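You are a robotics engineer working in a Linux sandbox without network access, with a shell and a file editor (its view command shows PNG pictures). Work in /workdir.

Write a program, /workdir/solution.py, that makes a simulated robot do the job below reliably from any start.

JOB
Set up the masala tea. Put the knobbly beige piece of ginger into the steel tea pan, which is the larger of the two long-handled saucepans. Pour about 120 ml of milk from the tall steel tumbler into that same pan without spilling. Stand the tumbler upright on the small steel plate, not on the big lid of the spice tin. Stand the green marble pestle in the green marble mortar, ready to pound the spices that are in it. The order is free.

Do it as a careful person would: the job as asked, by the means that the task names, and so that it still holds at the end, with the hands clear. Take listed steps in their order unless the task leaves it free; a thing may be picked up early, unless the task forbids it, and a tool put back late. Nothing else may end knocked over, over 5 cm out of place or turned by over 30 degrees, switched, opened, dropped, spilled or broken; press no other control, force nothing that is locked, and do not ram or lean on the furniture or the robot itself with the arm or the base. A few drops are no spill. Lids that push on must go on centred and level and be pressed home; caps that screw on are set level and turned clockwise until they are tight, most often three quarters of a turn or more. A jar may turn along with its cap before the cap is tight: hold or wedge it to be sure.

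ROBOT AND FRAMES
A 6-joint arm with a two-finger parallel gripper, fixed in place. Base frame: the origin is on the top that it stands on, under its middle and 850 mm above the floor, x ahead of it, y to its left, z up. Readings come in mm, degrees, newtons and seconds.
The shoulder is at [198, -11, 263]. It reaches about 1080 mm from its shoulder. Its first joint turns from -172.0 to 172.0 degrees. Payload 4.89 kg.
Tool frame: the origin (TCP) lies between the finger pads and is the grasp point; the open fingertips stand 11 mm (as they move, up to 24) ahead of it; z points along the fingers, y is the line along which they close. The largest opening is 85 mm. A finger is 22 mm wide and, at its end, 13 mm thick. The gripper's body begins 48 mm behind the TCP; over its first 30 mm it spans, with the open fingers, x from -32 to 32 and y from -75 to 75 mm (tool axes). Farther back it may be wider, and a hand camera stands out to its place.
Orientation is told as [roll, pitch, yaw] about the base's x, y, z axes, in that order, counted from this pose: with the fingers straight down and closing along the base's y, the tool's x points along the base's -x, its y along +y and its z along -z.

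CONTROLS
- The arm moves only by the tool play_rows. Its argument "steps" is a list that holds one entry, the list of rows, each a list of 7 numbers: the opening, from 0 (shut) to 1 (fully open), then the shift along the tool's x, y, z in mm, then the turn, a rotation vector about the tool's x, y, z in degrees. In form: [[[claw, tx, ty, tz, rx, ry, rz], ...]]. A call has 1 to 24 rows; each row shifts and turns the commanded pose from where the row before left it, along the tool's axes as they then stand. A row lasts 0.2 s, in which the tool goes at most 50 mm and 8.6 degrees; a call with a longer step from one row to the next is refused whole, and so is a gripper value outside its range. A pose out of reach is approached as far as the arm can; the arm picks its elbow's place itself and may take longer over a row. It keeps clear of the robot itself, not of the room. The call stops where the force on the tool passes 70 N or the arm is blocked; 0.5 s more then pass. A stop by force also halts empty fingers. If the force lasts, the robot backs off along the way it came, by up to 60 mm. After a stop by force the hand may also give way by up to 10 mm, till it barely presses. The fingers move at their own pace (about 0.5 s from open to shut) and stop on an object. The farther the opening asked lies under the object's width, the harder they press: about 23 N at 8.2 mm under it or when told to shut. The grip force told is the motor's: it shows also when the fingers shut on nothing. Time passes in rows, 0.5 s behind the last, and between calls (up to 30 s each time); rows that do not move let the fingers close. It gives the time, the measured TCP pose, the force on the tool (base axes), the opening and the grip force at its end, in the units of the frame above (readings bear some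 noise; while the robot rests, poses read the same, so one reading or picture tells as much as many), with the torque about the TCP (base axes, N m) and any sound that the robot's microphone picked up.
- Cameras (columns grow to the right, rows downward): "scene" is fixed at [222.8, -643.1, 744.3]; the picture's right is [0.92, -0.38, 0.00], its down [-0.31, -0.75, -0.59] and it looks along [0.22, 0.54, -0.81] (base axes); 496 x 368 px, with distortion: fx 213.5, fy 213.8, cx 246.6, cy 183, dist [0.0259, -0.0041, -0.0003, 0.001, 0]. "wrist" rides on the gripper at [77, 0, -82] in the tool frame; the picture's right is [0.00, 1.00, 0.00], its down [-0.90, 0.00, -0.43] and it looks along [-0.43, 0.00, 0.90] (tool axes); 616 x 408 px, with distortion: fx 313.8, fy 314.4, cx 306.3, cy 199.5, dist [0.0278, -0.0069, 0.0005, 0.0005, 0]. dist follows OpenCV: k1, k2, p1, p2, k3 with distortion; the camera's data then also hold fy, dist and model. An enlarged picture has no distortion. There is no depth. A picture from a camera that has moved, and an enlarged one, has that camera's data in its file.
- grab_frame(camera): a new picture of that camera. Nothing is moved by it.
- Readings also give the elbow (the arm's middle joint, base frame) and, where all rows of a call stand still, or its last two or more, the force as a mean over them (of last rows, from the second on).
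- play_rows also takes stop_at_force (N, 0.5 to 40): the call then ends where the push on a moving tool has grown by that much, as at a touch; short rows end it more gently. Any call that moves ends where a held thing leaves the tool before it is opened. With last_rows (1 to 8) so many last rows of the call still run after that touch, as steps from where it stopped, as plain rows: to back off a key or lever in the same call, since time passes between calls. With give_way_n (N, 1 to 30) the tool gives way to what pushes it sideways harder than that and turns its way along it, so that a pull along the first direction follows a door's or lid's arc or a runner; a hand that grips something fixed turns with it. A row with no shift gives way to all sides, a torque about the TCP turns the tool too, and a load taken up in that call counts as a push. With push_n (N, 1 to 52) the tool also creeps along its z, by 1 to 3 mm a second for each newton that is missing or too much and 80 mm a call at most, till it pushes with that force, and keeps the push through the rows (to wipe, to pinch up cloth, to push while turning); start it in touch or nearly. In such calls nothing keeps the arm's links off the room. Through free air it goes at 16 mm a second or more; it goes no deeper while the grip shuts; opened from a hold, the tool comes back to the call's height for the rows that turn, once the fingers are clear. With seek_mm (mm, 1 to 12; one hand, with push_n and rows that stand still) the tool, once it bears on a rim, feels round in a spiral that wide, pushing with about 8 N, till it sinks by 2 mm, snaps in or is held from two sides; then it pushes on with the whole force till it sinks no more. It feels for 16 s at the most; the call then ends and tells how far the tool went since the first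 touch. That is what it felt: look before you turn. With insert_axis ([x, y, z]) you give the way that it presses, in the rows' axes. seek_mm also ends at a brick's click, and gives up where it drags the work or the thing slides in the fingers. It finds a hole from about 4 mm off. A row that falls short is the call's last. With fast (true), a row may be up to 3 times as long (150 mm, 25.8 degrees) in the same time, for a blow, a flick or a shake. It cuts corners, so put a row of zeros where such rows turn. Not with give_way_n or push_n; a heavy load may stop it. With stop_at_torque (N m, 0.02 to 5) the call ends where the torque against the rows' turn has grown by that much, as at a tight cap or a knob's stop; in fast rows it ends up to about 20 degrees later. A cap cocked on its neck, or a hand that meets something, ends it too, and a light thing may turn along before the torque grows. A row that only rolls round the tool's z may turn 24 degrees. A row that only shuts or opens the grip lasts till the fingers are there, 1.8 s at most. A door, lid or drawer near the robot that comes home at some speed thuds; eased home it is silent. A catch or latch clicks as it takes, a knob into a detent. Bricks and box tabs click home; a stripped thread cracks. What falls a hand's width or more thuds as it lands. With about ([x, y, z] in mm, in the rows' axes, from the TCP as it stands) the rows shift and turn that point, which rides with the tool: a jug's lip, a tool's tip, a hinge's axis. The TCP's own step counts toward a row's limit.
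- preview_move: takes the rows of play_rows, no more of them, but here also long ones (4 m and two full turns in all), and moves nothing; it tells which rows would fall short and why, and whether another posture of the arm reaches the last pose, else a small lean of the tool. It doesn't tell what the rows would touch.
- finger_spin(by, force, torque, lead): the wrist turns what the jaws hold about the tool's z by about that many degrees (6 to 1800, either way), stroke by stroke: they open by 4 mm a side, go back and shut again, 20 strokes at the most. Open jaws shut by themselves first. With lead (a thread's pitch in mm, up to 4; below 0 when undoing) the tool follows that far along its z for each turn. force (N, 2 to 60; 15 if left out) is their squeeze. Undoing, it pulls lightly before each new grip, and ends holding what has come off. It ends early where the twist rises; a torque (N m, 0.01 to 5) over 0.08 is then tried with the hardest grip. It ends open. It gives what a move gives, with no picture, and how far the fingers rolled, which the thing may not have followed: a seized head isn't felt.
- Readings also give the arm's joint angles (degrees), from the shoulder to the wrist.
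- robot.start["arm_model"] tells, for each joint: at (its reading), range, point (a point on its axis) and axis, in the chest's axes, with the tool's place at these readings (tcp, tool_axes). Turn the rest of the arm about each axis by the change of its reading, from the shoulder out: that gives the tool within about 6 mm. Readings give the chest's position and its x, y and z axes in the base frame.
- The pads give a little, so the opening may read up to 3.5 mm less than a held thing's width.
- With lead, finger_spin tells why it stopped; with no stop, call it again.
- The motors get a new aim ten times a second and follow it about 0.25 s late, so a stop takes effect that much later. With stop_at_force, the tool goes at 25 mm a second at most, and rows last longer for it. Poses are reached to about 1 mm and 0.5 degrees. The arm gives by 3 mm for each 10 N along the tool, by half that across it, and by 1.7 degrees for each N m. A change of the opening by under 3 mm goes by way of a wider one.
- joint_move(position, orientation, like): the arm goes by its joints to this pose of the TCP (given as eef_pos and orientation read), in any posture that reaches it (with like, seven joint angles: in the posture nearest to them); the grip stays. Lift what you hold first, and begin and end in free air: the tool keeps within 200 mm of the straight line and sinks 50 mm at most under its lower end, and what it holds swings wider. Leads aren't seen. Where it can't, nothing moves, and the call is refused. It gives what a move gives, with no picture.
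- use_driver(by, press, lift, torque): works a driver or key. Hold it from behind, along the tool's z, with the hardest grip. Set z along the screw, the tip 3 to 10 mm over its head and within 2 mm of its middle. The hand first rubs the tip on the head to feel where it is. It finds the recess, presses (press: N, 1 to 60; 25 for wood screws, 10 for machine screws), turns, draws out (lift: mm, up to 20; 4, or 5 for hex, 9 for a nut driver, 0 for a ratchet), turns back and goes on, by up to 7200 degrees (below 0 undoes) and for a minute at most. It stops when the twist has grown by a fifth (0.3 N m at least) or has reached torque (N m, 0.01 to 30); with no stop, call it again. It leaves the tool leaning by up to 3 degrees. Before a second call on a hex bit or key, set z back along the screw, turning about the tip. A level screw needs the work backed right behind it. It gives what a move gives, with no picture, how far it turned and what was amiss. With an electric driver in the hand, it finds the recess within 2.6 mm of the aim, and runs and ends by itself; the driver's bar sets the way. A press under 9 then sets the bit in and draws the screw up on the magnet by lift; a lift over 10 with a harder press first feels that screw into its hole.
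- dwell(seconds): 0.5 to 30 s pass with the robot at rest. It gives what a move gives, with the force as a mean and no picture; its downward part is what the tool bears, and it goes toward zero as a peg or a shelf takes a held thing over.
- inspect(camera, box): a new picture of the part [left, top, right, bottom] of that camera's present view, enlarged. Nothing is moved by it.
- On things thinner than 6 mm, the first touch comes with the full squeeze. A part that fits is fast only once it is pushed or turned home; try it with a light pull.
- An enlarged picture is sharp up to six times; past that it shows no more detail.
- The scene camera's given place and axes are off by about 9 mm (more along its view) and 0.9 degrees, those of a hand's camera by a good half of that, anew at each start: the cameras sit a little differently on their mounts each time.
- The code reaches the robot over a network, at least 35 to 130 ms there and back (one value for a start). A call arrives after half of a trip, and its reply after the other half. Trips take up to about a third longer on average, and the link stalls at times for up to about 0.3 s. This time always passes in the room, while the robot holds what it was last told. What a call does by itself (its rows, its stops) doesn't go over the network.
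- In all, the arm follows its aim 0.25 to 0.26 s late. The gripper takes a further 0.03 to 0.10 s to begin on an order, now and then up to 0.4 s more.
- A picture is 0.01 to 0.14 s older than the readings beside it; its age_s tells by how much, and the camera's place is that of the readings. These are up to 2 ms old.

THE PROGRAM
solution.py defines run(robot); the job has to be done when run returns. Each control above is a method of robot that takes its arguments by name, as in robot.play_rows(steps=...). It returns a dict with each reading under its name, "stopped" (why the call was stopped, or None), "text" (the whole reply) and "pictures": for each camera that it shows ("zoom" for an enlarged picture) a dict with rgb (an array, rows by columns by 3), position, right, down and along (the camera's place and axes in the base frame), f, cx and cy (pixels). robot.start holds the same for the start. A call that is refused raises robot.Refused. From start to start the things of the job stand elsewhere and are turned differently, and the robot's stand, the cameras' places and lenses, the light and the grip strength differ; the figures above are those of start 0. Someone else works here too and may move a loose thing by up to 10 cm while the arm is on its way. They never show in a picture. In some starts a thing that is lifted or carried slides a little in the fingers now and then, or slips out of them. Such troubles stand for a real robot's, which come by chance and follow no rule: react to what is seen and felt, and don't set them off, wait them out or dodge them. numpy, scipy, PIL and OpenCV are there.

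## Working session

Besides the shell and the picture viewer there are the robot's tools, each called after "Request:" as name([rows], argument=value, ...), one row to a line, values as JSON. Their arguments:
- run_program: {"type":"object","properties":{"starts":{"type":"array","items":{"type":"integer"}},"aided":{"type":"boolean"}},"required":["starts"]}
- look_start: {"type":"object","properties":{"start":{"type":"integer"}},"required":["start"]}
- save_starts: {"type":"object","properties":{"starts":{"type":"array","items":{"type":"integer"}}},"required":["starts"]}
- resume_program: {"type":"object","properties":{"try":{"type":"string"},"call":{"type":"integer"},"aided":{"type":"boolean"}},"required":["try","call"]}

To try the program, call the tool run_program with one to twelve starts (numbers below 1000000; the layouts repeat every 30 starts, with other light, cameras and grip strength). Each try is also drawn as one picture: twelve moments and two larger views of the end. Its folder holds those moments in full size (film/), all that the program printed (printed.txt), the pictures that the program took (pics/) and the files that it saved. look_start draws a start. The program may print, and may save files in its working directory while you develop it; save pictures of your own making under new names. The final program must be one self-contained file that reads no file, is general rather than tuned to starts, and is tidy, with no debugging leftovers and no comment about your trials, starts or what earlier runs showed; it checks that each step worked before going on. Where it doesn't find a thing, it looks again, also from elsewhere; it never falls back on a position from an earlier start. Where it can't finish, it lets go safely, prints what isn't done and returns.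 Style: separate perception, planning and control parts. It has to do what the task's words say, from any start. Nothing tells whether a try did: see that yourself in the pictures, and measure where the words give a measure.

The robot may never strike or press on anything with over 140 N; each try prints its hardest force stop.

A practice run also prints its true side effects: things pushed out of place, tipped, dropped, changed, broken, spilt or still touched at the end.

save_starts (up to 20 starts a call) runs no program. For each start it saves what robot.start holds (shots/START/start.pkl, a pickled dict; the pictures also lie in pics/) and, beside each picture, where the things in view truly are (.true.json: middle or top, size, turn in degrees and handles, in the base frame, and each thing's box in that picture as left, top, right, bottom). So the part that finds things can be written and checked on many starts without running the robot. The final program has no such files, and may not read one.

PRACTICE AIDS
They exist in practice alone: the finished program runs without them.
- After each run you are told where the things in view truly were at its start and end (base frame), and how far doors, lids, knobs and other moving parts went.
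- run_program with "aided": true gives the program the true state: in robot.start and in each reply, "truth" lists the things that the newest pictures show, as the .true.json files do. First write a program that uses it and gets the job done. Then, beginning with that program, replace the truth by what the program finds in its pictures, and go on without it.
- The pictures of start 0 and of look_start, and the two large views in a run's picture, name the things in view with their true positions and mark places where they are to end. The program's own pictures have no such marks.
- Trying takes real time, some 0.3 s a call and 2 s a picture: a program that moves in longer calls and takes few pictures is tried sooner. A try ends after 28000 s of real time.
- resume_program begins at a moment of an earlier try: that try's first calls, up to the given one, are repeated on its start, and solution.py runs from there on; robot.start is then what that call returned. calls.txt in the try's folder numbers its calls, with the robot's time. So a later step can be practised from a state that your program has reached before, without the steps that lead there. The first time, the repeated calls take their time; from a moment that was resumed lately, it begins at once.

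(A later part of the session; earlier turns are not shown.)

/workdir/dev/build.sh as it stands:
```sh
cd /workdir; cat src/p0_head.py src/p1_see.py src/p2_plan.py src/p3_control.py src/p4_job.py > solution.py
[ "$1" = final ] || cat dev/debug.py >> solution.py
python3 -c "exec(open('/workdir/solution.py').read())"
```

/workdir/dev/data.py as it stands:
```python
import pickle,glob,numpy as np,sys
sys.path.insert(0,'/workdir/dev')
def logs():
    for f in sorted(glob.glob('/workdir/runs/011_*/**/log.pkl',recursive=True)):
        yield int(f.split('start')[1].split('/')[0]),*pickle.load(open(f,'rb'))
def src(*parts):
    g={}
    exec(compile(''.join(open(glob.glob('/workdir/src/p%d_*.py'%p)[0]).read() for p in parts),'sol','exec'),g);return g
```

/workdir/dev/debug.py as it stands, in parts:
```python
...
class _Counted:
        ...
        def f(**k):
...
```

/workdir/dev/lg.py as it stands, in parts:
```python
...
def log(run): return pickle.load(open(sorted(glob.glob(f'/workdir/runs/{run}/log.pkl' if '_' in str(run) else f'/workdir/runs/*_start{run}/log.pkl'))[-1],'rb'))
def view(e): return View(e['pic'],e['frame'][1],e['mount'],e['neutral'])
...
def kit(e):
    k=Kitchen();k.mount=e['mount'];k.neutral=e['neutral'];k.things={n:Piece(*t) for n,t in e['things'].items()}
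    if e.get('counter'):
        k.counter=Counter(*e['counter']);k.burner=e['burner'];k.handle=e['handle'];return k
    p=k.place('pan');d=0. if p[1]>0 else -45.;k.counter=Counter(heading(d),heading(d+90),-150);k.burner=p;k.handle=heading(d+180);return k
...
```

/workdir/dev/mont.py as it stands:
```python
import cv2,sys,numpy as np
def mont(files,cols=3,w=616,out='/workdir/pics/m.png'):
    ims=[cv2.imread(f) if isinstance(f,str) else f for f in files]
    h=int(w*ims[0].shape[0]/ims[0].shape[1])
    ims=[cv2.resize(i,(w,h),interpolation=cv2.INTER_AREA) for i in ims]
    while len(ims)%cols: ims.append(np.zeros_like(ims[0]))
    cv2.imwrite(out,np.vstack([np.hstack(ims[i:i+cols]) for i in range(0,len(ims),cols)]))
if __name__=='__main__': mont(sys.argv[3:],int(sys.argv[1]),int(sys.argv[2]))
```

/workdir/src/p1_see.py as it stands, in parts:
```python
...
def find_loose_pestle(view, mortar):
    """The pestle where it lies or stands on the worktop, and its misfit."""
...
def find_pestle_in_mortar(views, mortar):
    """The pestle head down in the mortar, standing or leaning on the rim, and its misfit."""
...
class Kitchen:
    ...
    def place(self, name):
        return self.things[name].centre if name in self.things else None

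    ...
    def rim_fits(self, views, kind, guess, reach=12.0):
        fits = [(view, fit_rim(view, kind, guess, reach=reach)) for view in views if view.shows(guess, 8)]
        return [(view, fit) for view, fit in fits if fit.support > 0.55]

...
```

```bash
cd /workdir; sed -n 271,499p src/p4_job.py; cat dev/debug.py; cat dev/sm.sh dev/ed.py dev/lg.py
```

```text
                step()

    def take_stock(self):
        self.arm.rest()
        self.arm.level()
        self.check_grip()

    def withdraw(self):
        pose = self.arm.pose
        ways = [(0.0, [backed_off(pose, 70)]), (0.0, [shifted(pose, 70 * UP)])]
        for path in rank(self.room(), ways, hand_shape(self.arm.width))[:1]:
            self.arm.line(path[0], stop_at_force=10.0)

    def set_down_here(self):
        """The last resort: lowers a held thing onto what is under it, and opens."""
        if self.hold is not None and self.kitchen.counter.holds(self.foot(), 30):
            self.arm.line(shifted(self.arm.pose, -(self.foot()[2] + 3) * UP), 3.0, stop_at_force=3.0)
            name, self.hold = self.hold.name, None
            self.arm.grip(GRIPS[name].release, gently=True)

    # ---------------------------------------------------------------- the ginger

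    def ginger_in_pan(self):
        views = []
        self.locate("pan")
        for _ in range(2):
            views.append(self.look(at_height(self.kitchen.place("pan"), PAN_FLOOR), 300, subject="pan", earlier=views))
            if self.kitchen.ginger_is_in_pan(views[-1]):
                return True
        return False

    def add_ginger(self):
        kitchen = self.kitchen
        if "ginger" not in kitchen.things and self.ginger_in_pan():
            return
        self.locate("pan")
        self.take("ginger")
        path = self.arrive("pan", lambda: rank(self.room(), ginger_releases(kitchen.place("pan"), self.hold),
                                               hand_shape(GRIPS["ginger"].release, self.hold)))
        self.move(path[0])
        self.arm.line(path[-1], 5.0, stop_at_force=4.0)
        self.check_grip()
        self.let_go(path[0])
        self.open_hand()
        if not self.ginger_in_pan():
            raise Trouble("the ginger is not seen in the pan")

    # ---------------------------------------------------------------- the milk and the tumbler

    def check_pouring_grip(self):
        swing = upright_pitch(self.hold) - self.taken_from[1][-1, 4]
        if abs(swing) > POURING_SWING or abs(tumbler_slide(self.hold)) > POURING_SLIDE:
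            raise Trouble("the tumbler has shifted in the fingers")

    def tilt(self, spot, yaw, first, last):
        poses = [pour_pose(self.hold, spot, yaw, tilt) for tilt in np.linspace(first, last, 12)]
        self.move(poses[0])
        if not self.arm.follow(poses, 16.0, 4.0):
            raise Trouble("the hand was stopped")

    def pour_once(self, extra_tilt):
        """Pours about what is still missing, in one brisk tilt, and weighs what is left."""
        kitchen, arm, milk = self.kitchen, self.arm, self.milk
        most_tilt = pouring_tilt(milk.left, MILK_ML - milk.poured) + extra_tilt + 3
        path = self.arrive("pan", lambda: rank(self.room(), pour_options(self.hold, kitchen.place("pan"), most_tilt),
                                               hand_shape(arm.width, self.hold)), milk.held)
        if milk.poured >= MILK_ENOUGH:
            return
        self.check_pouring_grip()
        brim, full_tilt = tilt_holding(milk.left), pouring_tilt(milk.left, MILK_ML - milk.poured) + extra_tilt
        spot, yaw = pour_spot(path, kitchen.place("pan")), path[0, 3]
        self.tilt(spot, yaw, CARRY_TILT, brim - 12)
        self.snap()
        self.move(pour_pose(self.hold, spot, yaw, brim - 8))
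        tilts = np.concatenate([np.linspace(brim - 8, full_tilt, 15)[1:], np.full(5, full_tilt),
                                full_tilt - 7.0 * np.arange(1, 6)])
        milk.begin_pour()
        if not arm.play([pour_pose(self.hold, spot, yaw, tilt) for tilt in tilts]):
            raise Trouble("the hand was stopped while pouring")
        self.tilt(spot, yaw, tilts[-1], CARRY_TILT)
        arm.rest(2.0)
        self.move(path[0])
        milk.held.append(arm.weigh())
        if abs(milk.poured - MILK_ENOUGH) < 4:
            milk.held.append(arm.weigh())

    def pour_milk(self):
        milk, extra_tilt = self.milk, 0.0
        self.take("tumbler", milk.empty)
        self.snap()
        self.check_pouring_grip()
        milk.held.append(self.arm.weigh())
        for _ in range(5):
            before = milk.poured
            if before >= MILK_ENOUGH:
                return
            self.pour_once(extra_tilt)
            extra_tilt += 1.0 * (milk.poured - before < 4)
        if milk.poured < MILK_ENOUGH:
            raise Trouble("too little milk came out")

    def tumbler_on_plate(self):
        kitchen = self.kitchen
        self.locate("tumbler")
        if "plate" not in kitchen.things or apart(kitchen.place("tumbler"), kitchen.place("plate")) > 40:
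            return False
        view = self.look(kitchen.place("tumbler"), 380, subject="tumbler")
        return kitchen.confirm(view, "plate") and apart(kitchen.place("tumbler"), kitchen.place("plate")) < 14

    def park_tumbler(self):
        if self.hold is None:
            if self.tumbler_on_plate():
                return
            self.locate("plate")
            self.take("tumbler")
        for _ in range(3):
            self.locate("plate")
            if self.stand_tumbler(at_height(self.kitchen.place("plate"), PLATE_FLOOR)):
                break
        else:
            raise Trouble("the tumbler does not come down on the plate")
        if not self.tumbler_on_plate():
            raise Trouble("the tumbler is not seen on the plate")

    # ---------------------------------------------------------------- the pestle

    def pestle_stands(self):
        """Whether the pestle is upright in the mortar, as seen from two sides."""
        kitchen = self.kitchen
        views = [self.locate("mortar")]
        views.append(self.look(kitchen.place("mortar"), 260, self.arm.pose[3] + 80, 30.0, "mortar", views))
        pestle, misfit = find_pestle_in_mortar(views, kitchen.place("mortar"))
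        if misfit < 0.16:
            kitchen.things["pestle"] = pestle
        return misfit < 0.16 and angle_between(pestle.axis, UP) < 15

    def rub(self, target, yaw):
        """Slides the pestle's head lightly over what is under it to the target; gives its height there."""
        arm, foot = self.arm, self.foot()
        points = np.linspace(foot, at_height(target, foot[2]), int(apart(foot, target) / 1.1) + 2)[1:]
        arm.take_aim(arm.aim[1])
        arm.play([standing(self.hold, point, yaw) for point in points], push_n=RUBBING_FORCE,
                 stop_at_force=RUBBING_LIMIT, insert_axis=(arm.frame[1].T @ -UP).tolist())
        arm.rest()
        arm.take_aim(arm.aim[1])
        self.check_grip()
        return self.foot()[2]

    def clear_floor(self, middle, yaw):
        """Sets the pestle down on the spices and edges them aside; gives its height, None if it misses.

        The strokes follow the fingers' closing line, in which the pestle cannot swing.
        """
        side = 11 * heading(yaw + 90)
        self.arm.line(standing(self.hold, middle + side + 12 * UP, yaw), 3.0, stop_at_force=3.0)
        if self.foot()[2] > MORTAR_FLOOR + 20 or self.touch_down(MORTAR_FLOOR - 5) is None:
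            return None
        for end in (-side, side, -side):
            if self.rub(middle + end, yaw) < ON_THE_FLOOR:
                break
        return self.rub(middle, yaw)

    def bed_pestle(self, pods, offset):
        """Brings the held pestle down in the mortar, away from the pods; gives its height, None if it misses.

        A touch on the mortar's top first tells how far the pestle stands out of the hand.
        """
        mortar = self.kitchen.place("mortar")
        paths = rank(self.room(), bed_options(self.hold, mortar, pods), hand_shape(GRIPS["pestle"].release))
        yaw = self.go(paths)[0, 3]
        top = self.touch_down(mortar[2] - 18)
        if top is None:
            return None
        self.hold = self.hold._replace(foot=self.hold.foot - (top - mortar[2]) * self.hold.axis)
        self.move(shifted(self.arm.pose, 12 * UP))
        self.move(standing(self.hold, mortar + 12 * UP, yaw))
        return self.clear_floor(at_height(mortar, MORTAR_FLOOR) - offset * heading(pods), yaw)

    def stand_pestle(self):
        kitchen = self.kitchen
        if "mortar" not in kitchen.things:
            raise Trouble("the mortar is not seen")
        if "pestle" not in kitchen.things or apart(kitchen.place("pestle"), kitchen.place("mortar")) < MORTAR_RADIUS:
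            if self.pestle_stands():
                return
        pods = find_pods(self.locate("mortar"), kitchen.place("mortar"))
        self.take("pestle")
        for offset, slack in RUBBING_LINES:
            self.locate("mortar")
            height = self.bed_pestle(pods, offset)
            if height is not None and height < ON_THE_FLOOR + slack:
                break
            self.move(shifted(self.arm.pose, (RIMS["mortar"].height + 30 - self.foot()[2]) * UP), 8.0)
        else:
            raise Trouble("the pestle does not come down in the mortar")
        self.let_go(backed_off(self.arm.pose, 100))
        kitchen.things["pestle"] = Piece(at_height(kitchen.place("mortar"), MORTAR_FLOOR + PESTLE_HALF), UP)
        self.open_hand()
        if not self.pestle_stands():
            raise Trouble("the pestle is not seen upright in the mortar")

    # ---------------------------------------------------------------- all steps

    def attempt(self, step):
        """Does the step, beginning afresh after each trouble. Gives the last trouble if it fails."""
        for aside in SURVEY_SHIFTS:
            try:
                if self.hold is None:
                    self.survey(aside)
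                step()
                return None
            except self.troubles as error:
                trouble = str(error)
                self.recover()
        return trouble


def run(robot):
    cook = Cook(robot)
    steps = {
        "putting the ginger into the pan": cook.add_ginger,
        "pouring the milk": cook.pour_milk,
        "standing the tumbler on the plate": cook.park_tumbler,
        "standing the pestle in the mortar": cook.stand_pestle,
    }
    for name, step in steps.items():
        trouble = cook.attempt(step)
        if trouble:
            print(f"Not done: {name}, as {trouble}.")


# ---- development only
import pickle as _pk, time as _time
np.set_printoptions(precision=1, suppress=True, linewidth=200)
_LOG=[];_S={'calls':0}
def _p(*a):
    with open('dbg.txt','a') as f: print(*a,file=f)
def _fmt(r):
    if isinstance(r,Hold): return f'hold foot{r.foot} up{upright_pitch(r):.1f}'
    if isinstance(r,Piece): return f'{r.centre} az{bearing(r.axis):.0f} el{np.degrees(np.arcsin(np.clip(r.axis[2],-1,1))):.0f}'
    if isinstance(r,tuple): return ' '.join(_fmt(x) for x in r)
    if isinstance(r,float): return f'{r:.2f}'
    return str(r)
def _wrap(cls,name,show):
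    f=getattr(cls,name) if isinstance(cls,type) else cls[name]
    def g(*a,**k):
        try: r=f(*a,**k)
        except Trouble as e:
            if not getattr(e,'told',0): e.told=1;_p(f'[{_S["calls"]}] TROUBLE in',name,e,_S['cook'].arm.pose,_S['cook'].arm.width,str(_S.get('stop'))[:150])
            raise
        t=show(a,r) if show else None
        if t: _p(f'[{_S["calls"]}]',name,t)
        return r
    setattr(cls,name,g) if isinstance(cls,type) else cls.__setitem__(name,g)
_wrap(Cook,'survey',lambda a,r:f"dir{bearing(a[0].kitchen.counter.along):.1f} {a[0].kitchen.counter[2]:.0f} h{bearing(a[0].kitchen.handle) if a[0].kitchen.handle is not None else 0:.0f} "+'; '.join(f'{k} {v.centre[:2]}'+(f' {bearing(v.axis):.0f}' if k=='pestle' else '') for k,v in a[0].kitchen.things.items()))
_wrap(Kitchen,'confirm',lambda a,r:f'{a[2]} {r} {_fmt(a[0].things[a[2]])} pic{len(_LOG)-1}')
for _n in('find_held_tumbler','find_pestle_in_mortar'): _wrap(globals(),_n,lambda a,r:_fmt(r)+f' pic{len(_LOG)-1} w{_S["cook"].arm.width}')
_wrap(Cook,'take',lambda a,r:f'{a[1]} {a[0].taken_from[1][-1]} w{a[0].arm.width} {_fmt(a[0].hold)}')
_wrap(Cook,'pour_once',lambda a,r:f'extra {a[1]:.1f} poured {a[0].milk.poured:.0f} left {a[0].milk.left:.0f}')
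_wrap(Cook,'touch_down',lambda a,r:f'{_fmt(r)} {a[0].foot()[:2]}')
for _n in('ginger_in_pan','tumbler_on_plate','pestle_stands','bed_pestle','stand_tumbler','rub'): _wrap(Cook,_n,lambda a,r:_fmt(r))
for _n in('snap','go','move','locate','arrive','check_grip','reach_in','shove_free','add_ginger','pour_milk','park_tumbler','stand_pestle'): _wrap(Cook,_n,None)
_wrap(globals(),'find_pods',lambda a,r:f'{r:.0f}')
_wrap(Cook,'clear_floor',lambda a,r:f'yaw {a[2]:.0f} {_fmt(r)}')
_wrap(Arm,'reaches',lambda a,r:None if r else f'NO {a[1][-1]}')
_wrap(Arm,'weigh',lambda a,r:f'{r/MILK_N_PER_ML:.1f} {a[0].pose[3:]}')
_wrap(globals(),'plan_shove',lambda a,r:f'{a[2]} {len(r)} '+(f'{r[0][4]} {r[0][-2]}' if r else ''))
_ta=Arm.take_aim
def _ta2(self,axes):
    if not self.reading.get('stopped') and not _S.get('last_stop') and (self.miss(self.aim)>[2.5,1]).any(): _p(f'[{_S["calls"]}] miss',self.miss(self.aim),self.pose)
    _ta(self,axes)
Arm.take_aim=_ta2
_snap=Cook.view
def _snap2(self):
    v=_snap(self);k=self.kitchen;_LOG.append(dict(pic=v.picture,frame=self.arm.frame,mount=k.mount.copy(),neutral=k.neutral,things={n:tuple(t) for n,t in k.things.items()},hold=self.hold and tuple(self.hold),call=_S['calls'],counter=k.counter and tuple(k.counter),burner=k.burner,handle=k.handle,width=self.arm.width));return v
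Cook.view=_snap2
_init=Cook.__init__
def _init2(self,robot): _init(self,robot);_S['cook']=self
Cook.__init__=_init2
class _Counted:
    def __init__(s,r): s.r=r;s.start=r.start;s.Refused=r.Refused
    def __getattr__(s,n):
        def f(**k):
            _S['calls']+=1
            try: o=getattr(s.r,n)(**k)
            except s.Refused as e: _p('REFUSED',n,e);raise
            if n=='dwell' and k['seconds']>20: _p('   dwell',np.array(o['mean force'])/MILK_N_PER_ML)
            if n=='play_rows': _S['last_stop']=o.get('stopped')
            if o.get('stopped'):
                _S['stop']=o['stopped']
                if 'stop_at_force' not in k: _p(f'[{_S["calls"]}] STOP',o['text'][:300])
            if n!='preview_move' and any(w in o['text'] for w in('thud','click','crack')): _p(f'[{_S["calls"]}] SOUND',o['text'][-160:])
            return o
        return f
_run=run
def run(robot):
    t=_time.process_time()
    try: _run(_Counted(robot))
    finally:
        _pk.dump(_LOG,open('log.pkl','wb'));print('calls',_S['calls'],'pics',len(_LOG),'cpu',round(_time.process_time()-t),'t',_S['cook'].arm.reading.get('t'))
for d in runs/$1_start*; do echo "== $d $(grep -v '^calls' $d/printed.txt)"; grep -E "TROUBLE|pour_once|STOP|SOUND|REFUSED|ginger_in_pan|on_plate|pestle_stands|clear_floor|find_pods|plan_shove" $d/dbg.txt | cut -c1-170 | sed 's/^\[[0-9]*\] //' | tr '\n' '|' ; echo; done
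class F:
    def __init__(s,n): s.p='/workdir/src/'+{0:'p0_head',1:'p1_see',2:'p2_plan',3:'p3_control',4:'p4_job'}[n]+'.py' if isinstance(n,int) else n;s.s=open(s.p).read()
    def cut(s,a,b,new): i=s.s.index(a);s.s=s.s[:i]+new+s.s[s.s.index(b,i):]
    def rep(s,a,b):
        assert a in s.s,a
        s.s=s.s.replace(a,b)
    def __enter__(s): return s
    def __exit__(s,t,*a):
        if t is None: open(s.p,'w').write(s.s)
import sys,pickle,glob;sys.path.insert(0,'/workdir/dev')
from data import *
import cv2
from mont import mont
globals().update(src(0,1,2))
np.set_printoptions(precision=1,suppress=True,linewidth=200)
def log(run): return pickle.load(open(sorted(glob.glob(f'/workdir/runs/{run}/log.pkl' if '_' in str(run) else f'/workdir/runs/*_start{run}/log.pkl'))[-1],'rb'))
def view(e): return View(e['pic'],e['frame'][1],e['mount'],e['neutral'])
def bgr(e,g=0.8): return cv2.cvtColor(((np.asarray(e['pic']['rgb'])/255.)**g*255).astype(np.uint8),cv2.COLOR_RGB2BGR)
def kit(e):
    k=Kitchen();k.mount=e['mount'];k.neutral=e['neutral'];k.things={n:Piece(*t) for n,t in e['things'].items()}
    if e.get('counter'):
        k.counter=Counter(*e['counter']);k.burner=e['burner'];k.handle=e['handle'];return k
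    p=k.place('pan');d=0. if p[1]>0 else -45.;k.counter=Counter(heading(d),heading(d+90),-150);k.burner=p;k.handle=heading(d+180);return k
if __name__=='__main__':
    ims=[]
    for a in sys.argv[1:]:
        if ':' in a: r,a=a.split(':');L=log(r)
        im=bgr(L[int(a)]);cv2.putText(im,f'{r}:{a}',(5,20),0,.6,(0,255,255),2);ims.append(im)
    mont(ims,3 if len(ims)!=4 else 2,616 if len(ims)<=6 else 500)
```

```bash
cd /workdir; tail -9 solution.py > dev/hack_tip.py; cat dev/hack_tip.py; cp -r src src_v19; sh dev/build.sh; ls runs | tail -30; cat dev/t_pm.py; cat dev/t_hq.py; cat dev/t_hv.py
```

```text
_att=Cook.attempt
Cook.attempt=lambda self,step: _att(self,step) if step==self.stand_pestle else None
_lg=Cook.let_go
def _lg2(self,way):
    if not _S.get('tipped'):
        _S['tipped']=1;p=self.arm.pose;s=1 if int(self.arm.robot.start['eef_pos'][0]*10)%3 else -1
        self.move(pose_with(self.hold.foot,self.foot()+3.2*UP,p[3],p[4]+s*17),4.0);way=backed_off(self.arm.pose,100);_p('TIPPED',s)
    _lg(self,way)
Cook.let_go=_lg2
031_start186
031_start188
031_start190
031_start191
031_start193
031_start194
031_start196
031_start201
031_start208
033_start190
033_start191
033_start193
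033_start195
033_start196
033_start197
033_start198
033_start199
033_start200
033_start201
033_start208
033_start304
034_start193
035_start183
035_start186
035_start190
035_start191
035_start193
035_start196
035_start200
035_start208
import sys,glob,re;sys.path.insert(0,'/workdir/dev')
from lg import *
def f(p): return f'{p[0].centre} az{bearing(p[0].axis):.0f} t{angle_between(p[0].axis,UP):.0f} m{p[1]:.2f}'
for run in sys.argv[1:]:
    L=log(run);seen=set()
    for l in open(f'/workdir/runs/{run}/dbg.txt'):
        m=re.search(r'find_pestle_in_mortar (.*) pic(\d+)',l)
        if m and int(m[2]) not in seen and len(seen)<14:
            i=int(m[2]);seen.add(i);e=L[i];mo=L[min(i+1,len(L)-1)]['things'].get('mortar',e['things'].get('mortar'))[0]
            v=view(e);two=[view(L[i-1]),v]
            print(run,i,'| old',m[1],'| one',f(find_pestle_in_mortar([v],mo)),'| two',f(find_pestle_in_mortar(two,mo)),flush=True)
import sys,glob;sys.path.insert(0,'/workdir/dev')
from lg import *
def widths(e):
    v=view(e);h=Hold(*e['hold']);place,axes=e['frame'];ax=axes@h.axis;c=place+axes@h.foot+50.5*ax
    rgb=cv2.GaussianBlur(v.rgb,(0,0),0.7);g=np.linalg.norm(np.gradient(rgb,axis=1),axis=-1)
    along=np.arange(-50,24,2.)[:,None];side=unit(np.cross(ax,c-v.eye));sp=c+along*ax
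    rr=np.arange(11,19,.05);out=[]
    for s in(-1,1):
        P=v.project(sp[:,None]+s*rr[:,None]*side);G=v.sample(g,P);G=ndimage.gaussian_filter1d(G,4,axis=1);out.append(rr[G.argmax(1)])
    return along.ravel(),(out[0]+out[1])/2
R=[]
for d in sorted(glob.glob('/workdir/runs/03[0135]_start*')):
    run=d.split('/')[-1]
    try: L=log(run)
    except Exception: continue
    for i,e in enumerate(L):
        if e['hold'] and e['hold'][0]=='pestle':
            a,r=widths(e);R.append(r);print(run,i,round(upright_pitch(Hold(*e['hold']))),r[2::4].round(1));break
np.set_printoptions(precision=2)
print(np.column_stack([a,np.median(R,0),np.percentile(R,75,0)-np.percentile(R,25,0),np.interp(a,*PESTLE_PROFILE.T)]))
import sys;sys.path.insert(0,'/workdir/dev')
from lg import *
ims=[]
for a in sys.argv[1:]:
    r,i=a.split(':');e=log(r)[int(i)];im=bgr(e)[:,206:406];im=cv2.resize(im,None,fx=1.5,fy=1.5,interpolation=cv2.INTER_CUBIC);cv2.putText(im,a,(5,600),0,.6,(0,255,255),2);ims.append(im)
while len(ims)%6: ims.append(ims[0]*0)
cv2.imwrite('/workdir/pics/m.png',np.vstack([np.hstack(ims[i:i+6]) for i in range(0,len(ims),6)]))
```

```bash
cd /workdir; for s in 191 196; do echo == $s; cut -c1-220 runs/035_start$s/dbg.txt | head -70; done
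```

```text
== 191
[15] miss [3.6 0.3] [ 347.7 -389.5  417.   135.1   25.4]
[20] miss [3.6 0.4] [ 329.4 -467.1  453.7   45.6   25.7]
[33] survey dir-44.9 -146 h136 mortar [ 453.8 -459.5]; pan [ 828.2 -516.3]; tin [587.7 -21.5]; tumbler [ 268.9 -371.5]; plate [ 361.5 -117.2]; cup [ 481.4 -276.6]; pestle [ 428.1 -573.1] -68; ginger [ 358.5 -489.8]
[36] miss [3.2 0.3] [ 422.6 -452.   186.3   -9.7   25.7]
[38] confirm mortar True [ 453.7 -459.3   54. ] az0 el90 pic7
[38] find_pods 89
[42] confirm pestle True [ 427.5 -572.2   15.4] az-69 el0 pic8
[46] miss [3.2 0.3] [ 434.6 -598.3  101.6  110.9   41.9]
[48] confirm pestle True [ 427.5 -572.3   15.4] az-69 el0 pic9
[54] take pestle [ 436.6 -596.1   27.2  111.1   42. ] w29.6 hold foot[48.5 -0.3 60. ] up-48.1
[57] miss [2.9 0.2] [ 483.7 -529.8  261.   110.9    0.7]
[59] confirm mortar True [ 453.8 -459.3   54. ] az0 el90 pic10
[62] miss [3.  0.3] [ 451.2 -492.7  150.    90.2  -47.9]
[65] touch_down 55.81 [ 451.8 -504.8]
[71] touch_down 21.44 [ 440.8 -462.6]
[74] rub 21.17
[76] rub 20.64
[79] rub 21.07
[81] rub 20.87
[81] clear_floor yaw 90 20.87
[81] bed_pestle 20.87
[86] miss [2.5 0.6] [ 454.3 -537.8  262.3   89.5    0.1]
[88] confirm mortar True [ 453.7 -459.2   54. ] az0 el90 pic11
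[93] miss [2.6 0.4] [ 454.  -492.3  135.2   89.8  -48.1]
[95] touch_down 53.97 [ 452. -502.]
[101] touch_down 20.50 [ 442.9 -462.8]
[104] rub 17.40
[106] rub 17.38
[106] clear_floor yaw 90 17.38
[106] bed_pestle 17.38
TIPPED 1
[115] confirm mortar True [ 453.9 -460.6   54. ] az0 el90 pic12
[119] find_pestle_in_mortar [ 452.8 -488.4   66.6] az-86 el60 0.09 pic13 w85.4
[119] pestle_stands False
[119] TROUBLE in stand_pestle the pestle is not seen upright in the mortar [ 355.8 -572.5  100.7   48.2   85. ] 85.4 stopped in row 20: the force on the tool changed by as much as was asked; the commanded pose now lies o
[125] miss [5.2 0.8] [ 555.2 -245.3  454.4  154.6   26.1]
[134] miss [2.5 0.7] [ 354.3 -479.7  452.    64.5   25.4]
[139] miss [3.2 0.7] [ 562.7 -451.   396.   154.9   -7.1]
[147] survey dir-44.9 -146 h135 mortar [ 453.7 -459.8]; pan [ 827.9 -516.5]; tin [587.4 -21.7]; tumbler [ 269.  -371.4]; plate [ 361.3 -117.5]; cup [ 481.1 -276.9]; pestle [ 452.7 -513.7] 0; ginger [ 360.2 -491.7]
[150] miss [2.9 0.6] [ 418.9 -463.4  188.4    9.4   25. ]
[152] confirm mortar True [ 453.7 -459.3   54. ] az0 el90 pic19
[152] find_pods 93
[157] find_pestle_in_mortar [ 453.7 -486.9   66.6] az-90 el60 0.05 pic20 w85.4
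[157] confirm pestle False [ 452.7 -513.7   50.5] az0 el90 pic20
[157] find_pestle_in_mortar [ 453.7 -486.9   66.6] az-90 el60 0.05 pic20 w85.4
[160] miss [2.9 0.6] [ 483.5 -469.5  326.5   28.7   10. ]
[162] find_pestle_in_mortar [ 453.7 -486.9   66.6] az-90 el60 0.05 pic21 w85.4
[165] miss [3.5 0.5] [ 397.7 -453.4  188.7  -31.5   40.1]
[167] find_pestle_in_mortar [ 454.1 -483.7   61.5] az-82 el48 0.05 pic22 w85.4
[167] confirm pestle False [ 453.7 -486.9   66.6] az-90 el60 pic22
[167] find_pestle_in_mortar [ 453.7 -486.9   66.6] az-90 el60 0.05 pic22 w85.4
[172] find_pestle_in_mortar [ 453.7 -486.9   66.6] az-90 el60 0.05 pic23 w85.4
[178] confirm pestle False [ 453.7 -486.9   66.6] az-90 el60 pic24
[178] TROUBLE in locate the pestle is not seen [ 457.3 -390.5  165.2  267.5   55.3] 85.4 stopped in row 20: the force on the tool changed by as much as was asked; the commanded pose now lies on the row's line, as far alo
[183] miss [2.9 0.8] [ 490.6 -316.9  338.2  194.9   41.8]
[189] miss [3.2 0.8] [ 306.7 -273.7  414.8   94.8   10.7]
[199] miss [3.2 0.6] [ 685.1 -417.   438.9  114.7    7.8]
[206] survey dir-44.9 -146 h135 mortar [ 453.7 -459.4]; pan [ 827.7 -516.3]; tin [587.2 -21.8]; tumbler [ 269.2 -371.7]; plate [ 361.3 -117.2]; cup [ 481.3 -276.4]; pestle [ 453.7 -514.1] 0; ginger [ 360.1 -491.3]
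[211] confirm mortar True [ 453.7 -459.2   54. ] az0 el90 pic30
[211] find_pods 102
[216] find_pestle_in_mortar [ 453.7 -486.9   66.6] az-90 el60 0.05 pic31 w85.4
[216] confirm pestle False [ 453.7 -514.1   50.5] az0 el90 pic31
[216] find_pestle_in_mortar [ 453.7 -486.9   66.6] az-90 el60 0.05 pic31 w85.4
[219] miss [2.9 0.6] [ 391.9 -410.4  312.5  -51.    40.1]
[221] find_pestle_in_mortar [ 453.7 -486.9   66.6] az-90 el60 0.05 pic32 w85.4
[224] miss [4.2 0.7] [ 452.6 -483.8  202.     8.4   10.1]
[226] find_pestle_in_mortar [ 454.7 -486.9   66.6] az-88 el60 0.05 pic33 w85.4
[226] confirm pestle True [ 454.7 -486.9   66.6] az-88 el60 pic33
[231] confirm pestle False [ 454.7 -486.9   66.6] az-88 el60 pic34
[235] find_pestle_in_mortar [ 453.7 -486.9   66.6] az-90 el60 0.05 pic35 w39.0
== 196
[29] survey dir-44.8 -146 h135 mortar [ 497.8 -492.7]; pan [ 828.7 -515.6]; tin [588.  -20.7]; tumbler [ 185.3 -294.6]; plate [ 379.  -191.1]; cup [ 481.7 -275.6]; pestle [ 565.8 -513.1] 88; ginger [ 399.1 -443.3]
[32] miss [3.4 0.1] [ 461.5 -486.   184.8   -9.9   25.5]
[34] confirm mortar True [ 497.7 -492.9   54. ] az0 el90 pic7
[34] find_pods 86
[39] confirm pestle False [ 565.8 -513.1   15.4] az88 el0 pic8
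[49] confirm pestle True [ 564.  -513.3   15.4] az-90 el0 pic10
[50] plan_shove pestle 5 [ 564.2 -557.2   28.4   90.2   21. ] [ 564.4 -622.2   28.4   90.2   21. ]
[50] plan_shove pestle 5 [ 564.2 -557.2   28.4   90.2   21. ] [ 564.4 -622.2   28.4   90.2   21. ]
[55] confirm pestle True [ 563.9 -513.7   15.4] az-89 el0 pic11
[66] confirm pestle True [ 563.6 -578.6   15.4] az-87 el0 pic12
[70] confirm pestle True [ 563.5 -578.5   15.4] az-87 el0 pic13
[76] take pestle [ 564.7 -603.1   28.4   92.7   28. ] w29.5 hold foot[59.9 -1.  46.7] up-61.9
[80] confirm mortar True [ 497.8 -492.6   54. ] az0 el90 pic14
[85] touch_down 55.38 [ 499.7 -536. ]
[90] touch_down 20.48 [ 488.5 -498.7]
[92] rub 20.78
[95] rub 19.88
[98] rub 17.58
[100] rub 17.08
[100] clear_floor yaw 90 17.08
[100] bed_pestle 17.08
TIPPED 1
[108] confirm mortar True [ 497.9 -493.4   54. ] az0 el90 pic15
[112] find_pestle_in_mortar [ 503.7 -520.5   66. ] az-78 el57 0.06 pic16 w85.2
[112] pestle_stands False
[112] TROUBLE in stand_pestle the pestle is not seen upright in the mortar [ 404.4 -546.3  168.2   29.9   55.7] 85.2 stopped in row 16: the force on the tool changed by as much as was asked; the commanded pose now lies o
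[117] miss [4.9 0.5] [ 546.5 -243.8  450.9  154.9   25.1]
[122] miss [2.9 0.6] [ 377.3 -392.1  416.8  155.2   24.9]
[138] survey dir-44.8 -146 h135 mortar [ 497.8 -492.9]; pan [ 828.9 -515.4]; tin [588.5 -20.3]; tumbler [ 185.2 -294.5]; plate [ 379.1 -191.1]; cup [ 482.1 -275.6]; pestle [ 508.1 -547. ] 0; ginger [ 399.7 -443. ]
[141] miss [2.8 0.6] [ 465.6 -498.5  189.2   10.1   26.1]
[143] confirm mortar True [ 497.7 -493.    54. ] az0 el90 pic22
[143] find_pods 82
[147] find_pestle_in_mortar [ 503.5 -520.1   66. ] az-78 el57 0.05 pic23 w85.2
[147] confirm pestle False [ 508.1 -547.    50.5] az0 el90 pic23
[147] find_pestle_in_mortar [ 503.5 -520.1   66. ] az-78 el57 0.05 pic23 w85.2
[151] find_pestle_in_mortar [ 503.5 -520.1   66. ] az-78 el57 0.05 pic24 w85.2
[155] find_pestle_in_mortar [ 503.5 -520.1   66. ] az-78 el57 0.04 pic25 w85.2
[155] confirm pestle True [ 503.5 -520.1   66. ] az-78 el57 pic25
[161] confirm pestle False [ 503.5 -520.1   66. ] az-78 el57 pic26
[165] find_pestle_in_mortar [ 503.5 -520.1   66. ] az-78 el57 0.05 pic27 w39.1
[165] confirm pestle False [ 509.4 -548.1   50.5] az0 el90 pic27
[165] find_pestle_in_mortar [ 503.5 -520.1   66. ] az-78 el57 0.05 pic27 w39.1
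[169] find_pestle_in_mortar [ 503.5 -520.1   66. ] az-78 el57 0.05 pic28 w39.1
[173] find_pestle_in_mortar [ 503.5 -520.1   66. ] az-78 el57 0.04 pic29 w39.1
[173] confirm pestle True [ 503.5 -520.1   66. ] az-78 el57 pic29
[177] confirm pestle False [ 503.5 -520.1   66. ] az-78 el57 pic30
[181] find_pestle_in_mortar [ 503.5 -520.1   66. ] az-78 el57 0.05 pic31 w39.1
[181] confirm pestle False [ 509.6 -548.1   50.5] az0 el90 pic31
[181] find_pestle_in_mortar [ 503.5 -520.1   66. ] az-78 el57 0.05 pic31 w39.1
[185] find_pestle_in_mortar [ 503.5 -520.1   66. ] az-78 el57 0.05 pic32 w39.1
[189] find_pestle_in_mortar [ 503.5 -520.1   66. ] az-78 el57 0.04 pic33 w39.1
[189] confirm pestle True [ 503.5 -520.1   66. ] az-78 el57 pic33
[193] confirm pestle False [ 503.5 -520.1   66. ] az-78 el57 pic34
[197] find_pestle_in_mortar [ 503.5 -520.1   66.6] az-78 el60 0.05 pic35 w39.1
[197] confirm pestle False [ 509.5 -548.5   50.5] az0 el90 pic35
[197] find_pestle_in_mortar [ 503.5 -520.1   66.6] az-78 el60 0.05 pic35 w39.1
[201] find_pestle_in_mortar [ 503.5 -520.1   66. ] az-78 el57 0.05 pic36 w39.1
[205] find_pestle_in_mortar [ 503.5 -520.1   66. ] az-78 el57 0.04 pic37 w39.1
[205] confirm pestle True [ 503.5 -520.1   66. ] az-78 el57 pic37
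[210] confirm pestle False [ 503.5 -520.1   66. ] az-78 el57 pic38
[215] find_pestle_in_mortar [ 503.5 -520.1   66. ] az-78 el57 0.05 pic39 w39.1
[215] confirm pestle False [ 509.5 -548.    50.5] az0 el90 pic39
[215] find_pestle_in_mortar [ 503.5 -520.1   66. ] az-78 el57 0.05 pic39 w39.1
[220] find_pestle_in_mortar [ 503.5 -520.1   66. ] az-78 el57 0.05 pic40 w39.1
[224] find_pestle_in_mortar [ 503.5 -520.1   66. ] az-78 el57 0.04 pic41 w39.1
[224] confirm pestle True [ 503.5 -520.1   66. ] az-78 el57 pic41
[224] TROUBLE in arrive the pestle is not where it was [ 474.1 -496.8  198.5  141.9   -4.8] 39.1 stopped in row 16: the force on the tool changed by as much as was asked; the commanded pose now lies on the row's line, as
[230] miss [3.6 0.4] [ 503.5 -229.1  452.2  115.4   25.2]
[243] miss [2.7 0.2] [ 686.9 -414.3  443.9  115.2    7.4]
[251] survey dir-44.8 -146 h135 mortar [ 498.2 -492.9]; pan [ 828.4 -515.5]; tin [588.2 -20.3]; tumbler [ 185.5 -294.7]; plate [ 379.2 -191. ]; cup [ 482.2 -275.3]; pestle [ 513.7 -543.7] 0; ginger [ 399.2 -443.3]
```

```bash
cd /workdir; cat > dev/t_pc.py <<'E'
import sys,glob,re;sys.path.insert(0,'/workdir/dev')
from lg import *
for d in sys.argv[1:]:
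    run=d.split('/')[-1];L=log(run)
    first=next((i for i,e in enumerate(L) if e['hold'] and e['hold'][0]=='pestle'),len(L))
    out={0:[],1:[]}
    for i,e in enumerate(L[:first+30]):
        if e['hold'] or 'mortar' not in e['things']: continue
        k=kit(e);v=view(e);m=k.place('mortar')
        if not [1 for _,f in k.rim_fits([v],'mortar',m) if f.support>0.65]: continue
        a=find_pestle_in_mortar([v],m);b=find_loose_pestle(v,m)
        out[i>first].append(f'{i}:{a[1]:.2f}/{b[1]:.2f}'+('u' if b[0] is not None and b[0].axis[2]>.9 else ''))
    print(run,'EMPTY',' '.join(out[0]));print('      IN',' '.join(out[1]),flush=True)
E
export OMP_NUM_THREADS=1 OPENBLAS_NUM_THREADS=1
(timeout 550 python3 dev/t_pc.py runs/035_* > /tmp/a.txt &  timeout 550 python3 dev/t_pc.py runs/033_* runs/031_start18[3678] > /tmp/b.txt; wait); cat /tmp/a.txt /tmp/b.txt
```

```text
035_start183 EMPTY 7:0.51/0.03 8:0.32/0.03 9:0.26/0.02 10:0.33/0.03 11:0.25/0.03
      IN 
035_start186 EMPTY 7:1.00/0.05
      IN 12:0.07/0.31 13:0.07/1.00 14:0.07/0.42 15:0.05/0.71u 16:0.05/0.51u 19:0.05/1.00 20:0.06/0.36u 21:0.05/1.00 22:0.05/1.00 23:0.05/1.00 32:0.06/0.70u 33:0.05/0.71u 34:0.09/0.41 36:0.05/1.00 37:0.07/0.29u 38:0.05/1.00 39:0.05/1.00
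035_start190 EMPTY 7:1.00/0.09 8:0.43/0.04 9:0.45/0.03
      IN 12:0.10/1.00 13:0.04/1.00 14:0.05/0.65u 15:0.05/0.68u 16:0.06/1.00 18:0.05/0.36 19:0.04/1.00 20:0.06/1.00 21:0.04/1.00 22:0.04/1.00 23:0.04/1.00 31:0.04/0.32 32:0.05/0.73u 33:0.05/0.74u 34:0.04/0.62 35:0.04/0.53 36:0.04/1.00 37:0.06/1.00 38:0.04/1.00 39:0.04/1.00
035_start191 EMPTY 7:1.00/0.07 8:0.31/0.06 9:0.35/0.04
      IN 13:0.07/0.35 14:0.05/0.05u 15:0.05/0.63u 16:0.06/1.00 18:0.08/0.35 19:0.05/0.50u 20:0.05/1.00 21:0.05/0.52u 22:0.05/1.00 23:0.07/0.52u 24:0.04/0.06u 25:0.05/0.04u 27:0.06/0.59u 28:0.05/0.70u 29:0.05/0.44u 30:0.05/1.00 31:0.05/1.00 32:0.05/0.48u 33:0.05/0.38 34:0.04/0.07u 35:0.05/1.00 36:0.05/0.53u 37:0.05/1.00 38:0.08/0.78u 39:0.10/0.79u
035_start193 EMPTY 7:1.00/1.00 8:0.19/0.05
      IN 11:0.05/1.00 12:0.04/0.36u 13:0.06/1.00 14:0.05/1.00 15:0.05/1.00 18:0.04/1.00 19:0.04/1.00 20:0.04/1.00 21:0.04/1.00 22:0.04/1.00 24:0.06/0.39u 25:0.04/0.65u
035_start196 EMPTY 7:0.50/0.02 8:0.38/0.02 9:0.34/0.06 10:0.32/0.03 11:0.29/0.02 12:0.35/0.05 13:0.34/0.04
      IN 15:0.06/0.44 16:0.05/1.00 18:0.05/1.00 19:0.05/1.00 20:0.05/1.00 21:0.06/1.00 22:0.04/1.00 23:0.05/1.00 24:0.05/1.00 25:0.04/1.00 26:0.04/0.06u 27:0.05/1.00 28:0.05/1.00 29:0.04/0.14u 30:0.04/0.06u 31:0.05/1.00 32:0.05/1.00 33:0.04/0.14u 34:0.04/0.07u 35:0.05/1.00 36:0.05/1.00 37:0.04/0.13u 38:0.04/0.06u 39:0.05/1.00 40:0.05/1.00 41:0.04/0.14u 42:0.08/1.00 43:0.05/0.11u
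035_start200 EMPTY 7:1.00/0.17
      IN 12:0.06/0.35 13:0.06/1.00 14:0.05/1.00 15:0.05/1.00 16:0.05/0.58u 19:0.04/0.70u 20:0.07/0.40u 21:0.04/1.00 22:0.04/0.65u 23:0.04/0.23u 28:0.06/0.38 29:0.04/1.00 31:0.06/0.32u 32:0.06/0.89u 33:0.08/0.96u 35:0.05/0.44 36:0.04/0.54u 37:0.04/1.00 38:0.04/0.66u 39:0.04/0.60u
035_start208 EMPTY 7:1.00/1.00
      IN 11:0.15/0.45 12:0.12/0.35u
033_start190 EMPTY 13:0.66/0.11 15:0.59/0.09 26:0.69/0.11 28:0.68/0.08 29:1.00/0.09 30:0.53/0.05 31:0.55/0.04
      IN 33:0.07/0.44u 34:0.05/0.60u
033_start191 EMPTY 9:0.27/0.73 11:0.25/0.10 12:0.44/0.08 14:0.36/0.34 16:0.26/0.09 17:0.14/1.00 18:0.31/0.13 24:0.41/0.08 25:0.21/0.10 26:0.40/0.05 27:0.24/0.16 28:1.00/0.25 37:0.37/0.08 38:0.21/0.10 39:0.43/0.05 40:1.00/0.06 41:0.31/0.06 42:0.34/0.04
      IN 45:0.06/0.31 46:0.06/1.00
033_start193 EMPTY 9:0.38/0.09 11:0.42/0.47u 12:0.61/0.14 23:0.33/0.34 24:0.61/0.13 25:0.36/0.10 27:0.47/1.00 36:0.35/0.37 37:0.64/0.13 38:0.38/0.10 40:1.00/1.00
      IN 44:0.06/0.33u 45:0.09/1.00 46:0.06/1.00 47:0.07/1.00 50:0.05/1.00 51:0.07/0.41u 52:0.05/1.00 53:0.05/1.00 54:0.05/1.00 55:0.07/0.45u 56:0.10/1.00 57:0.05/1.00 58:0.05/1.00 59:0.05/0.04u 60:0.10/1.00 61:0.06/0.16u 62:0.07/0.44u 64:0.07/1.00 65:0.08/1.00 67:0.05/1.00 68:0.07/0.43 69:0.05/1.00 70:0.05/1.00 71:0.06/1.00 72:0.07/0.45u
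033_start195 EMPTY 11:0.83/0.07 12:0.57/0.41u 13:0.56/0.54u 14:1.00/0.51 16:0.32/1.00 19:0.45/0.66 20:1.00/0.61 22:0.56/0.56u 23:0.95/0.48u 24:0.50/0.09 35:0.60/0.60u 36:0.96/0.57u 37:0.50/0.11 38:1.00/0.50
      IN 43:0.09/0.43 44:0.08/0.28
033_start196 EMPTY 8:0.28/0.33 16:0.26/1.00 17:0.43/0.03 18:0.41/0.02 19:0.41/0.03 21:0.28/1.00 27:0.43/0.03 28:0.51/0.02 29:0.93/0.03 37:0.24/1.00 38:0.43/0.03 39:0.39/0.02 40:0.38/0.03 47:0.32/1.00 48:0.40/0.04 49:0.29/0.07 50:0.58/0.05 57:0.31/0.08 58:0.39/0.02 59:0.45/0.02 60:0.39/0.04 68:0.37/0.03 69:0.32/0.03 70:0.41/0.03 77:0.34/0.09 78:0.43/0.03 79:0.29/0.05 80:1.00/0.03 87:0.31/1.00 88:0.40/0.03 89:0.32/0.03 90:0.36/0.04 98:0.42/0.03 99:0.49/0.02 100:1.00/0.03 101:0.54/0.02 102:0.36/0.02 103:0.32/0.06 104:0.34/0.02
      IN 106:0.05/0.43u 107:0.05/0.20u
033_start197 EMPTY 9:0.37/0.18 11:0.82/0.14 12:0.56/0.08 21:1.00/1.00 22:0.46/0.08 23:0.82/0.13 25:0.18/1.00 35:1.00/1.00 36:0.53/0.08 37:0.87/0.13 39:1.00/0.05 40:0.36/0.04 41:0.25/0.06
      IN 45:0.07/0.39u 46:0.04/0.66u
033_start198 EMPTY 9:0.43/0.18 10:1.00/0.19 11:0.69/1.00 12:0.85/0.09 21:0.74/0.13 22:0.56/0.10 25:0.55/1.00 34:0.63/0.13 35:0.55/0.09 38:0.81/1.00
      IN 44:0.06/0.29u 45:0.05/0.66u
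033_start199 EMPTY 6:0.35/0.41u 9:0.50/0.17 11:0.38/0.26 12:0.50/0.10 21:0.49/0.12 22:0.53/0.10 24:0.47/0.08 25:0.24/0.73u 34:0.51/0.12 35:0.57/0.10 37:0.48/0.09 38:1.00/0.09 40:1.00/0.03
      IN 43:0.05/0.36u 44:0.06/0.36u
033_start200 EMPTY 10:0.26/0.21 11:0.32/0.12 12:0.83/0.09 16:0.30/1.00 17:0.10/1.00 21:0.30/0.11 22:0.49/0.10 25:0.41/0.54 34:0.29/0.11 35:0.52/0.10 38:1.00/0.42
      IN 42:0.06/0.45 43:0.04/1.00
033_start201 EMPTY 10:1.00/0.22 11:0.45/0.13 12:1.00/0.10 23:0.66/0.11 24:1.00/0.10 27:0.40/1.00 28:0.32/0.28 34:0.60/0.22 35:1.00/0.09 38:0.47/1.00 47:0.60/0.16 48:0.62/0.12 49:1.00/0.10 52:1.00/1.00
      IN 60:0.13/0.44u 61:0.06/0.13u
033_start208 EMPTY 8:0.17/1.00 16:0.37/0.16 17:0.38/0.09 26:0.29/0.09 27:0.33/0.10 28:0.31/0.07 30:0.31/1.00 37:0.37/0.16 38:0.39/0.10 41:0.30/1.00 43:0.25/0.06 48:0.34/0.09 49:0.33/0.08 51:0.29/1.00 53:0.25/0.05 57:0.37/0.10 58:0.67/0.10 61:0.28/0.64u 63:0.22/0.06 67:0.38/0.11 68:0.35/0.09 71:0.32/0.67u 73:0.30/1.00 78:0.31/0.09 79:0.31/0.08 80:0.32/0.10 81:0.39/0.62u 83:0.31/1.00 87:0.37/0.10 88:0.42/0.11 91:0.31/1.00 93:0.28/1.00 97:0.33/0.09 98:0.33/0.10 99:0.29/0.07 101:0.56/1.00 103:0.38/0.19 104:0.36/0.10 107:0.46/1.00 110:0.30/0.09 111:0.33/0.08 112:0.21/0.10 113:0.33/0.13 115:0.36/0.10 116:0.45/0.11 119:0.31/1.00 121:0.39/0.14 122:0.33/0.10 125:0.41/1.00 128:0.30/0.09 129:0.32/0.08 130:0.31/0.10 131:0.34/0.13 133:0.39/0.09 134:0.42/0.10 137:0.39/1.00
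      IN 
033_start304 EMPTY 7:0.64/1.00 13:0.45/0.12 14:0.28/0.09 15:0.34/0.10 26:0.47/0.11 27:0.30/0.09 28:0.34/0.10 29:1.00/0.05
      IN 34:0.08/0.37 35:0.06/1.00
031_start183 EMPTY 13:0.40/0.04 14:0.27/0.08 15:1.00/0.03 26:0.40/0.04 27:0.26/0.08 28:1.00/0.03 29:0.52/0.03 30:0.33/0.02 31:0.27/0.02 32:0.33/0.03 33:0.26/0.03
      IN 35:0.05/0.48u 36:0.05/0.34
031_start186 EMPTY 7:0.23/0.08 13:0.50/0.09 15:0.31/0.10 24:1.00/0.15 26:0.48/0.10 27:0.21/0.06 28:0.30/0.10 29:1.00/0.06
      IN 34:0.09/0.10 35:0.05/0.49
031_start188 EMPTY 7:0.42/0.03 13:0.50/0.04 14:0.34/0.05 15:1.00/0.03 16:0.39/1.00 17:1.00/1.00 26:0.47/0.04 27:0.35/0.04 28:0.94/0.03 29:0.52/0.03 30:0.49/0.03 31:0.35/0.07 32:0.42/0.02
      IN 34:0.05/0.29 35:0.05/1.00
```

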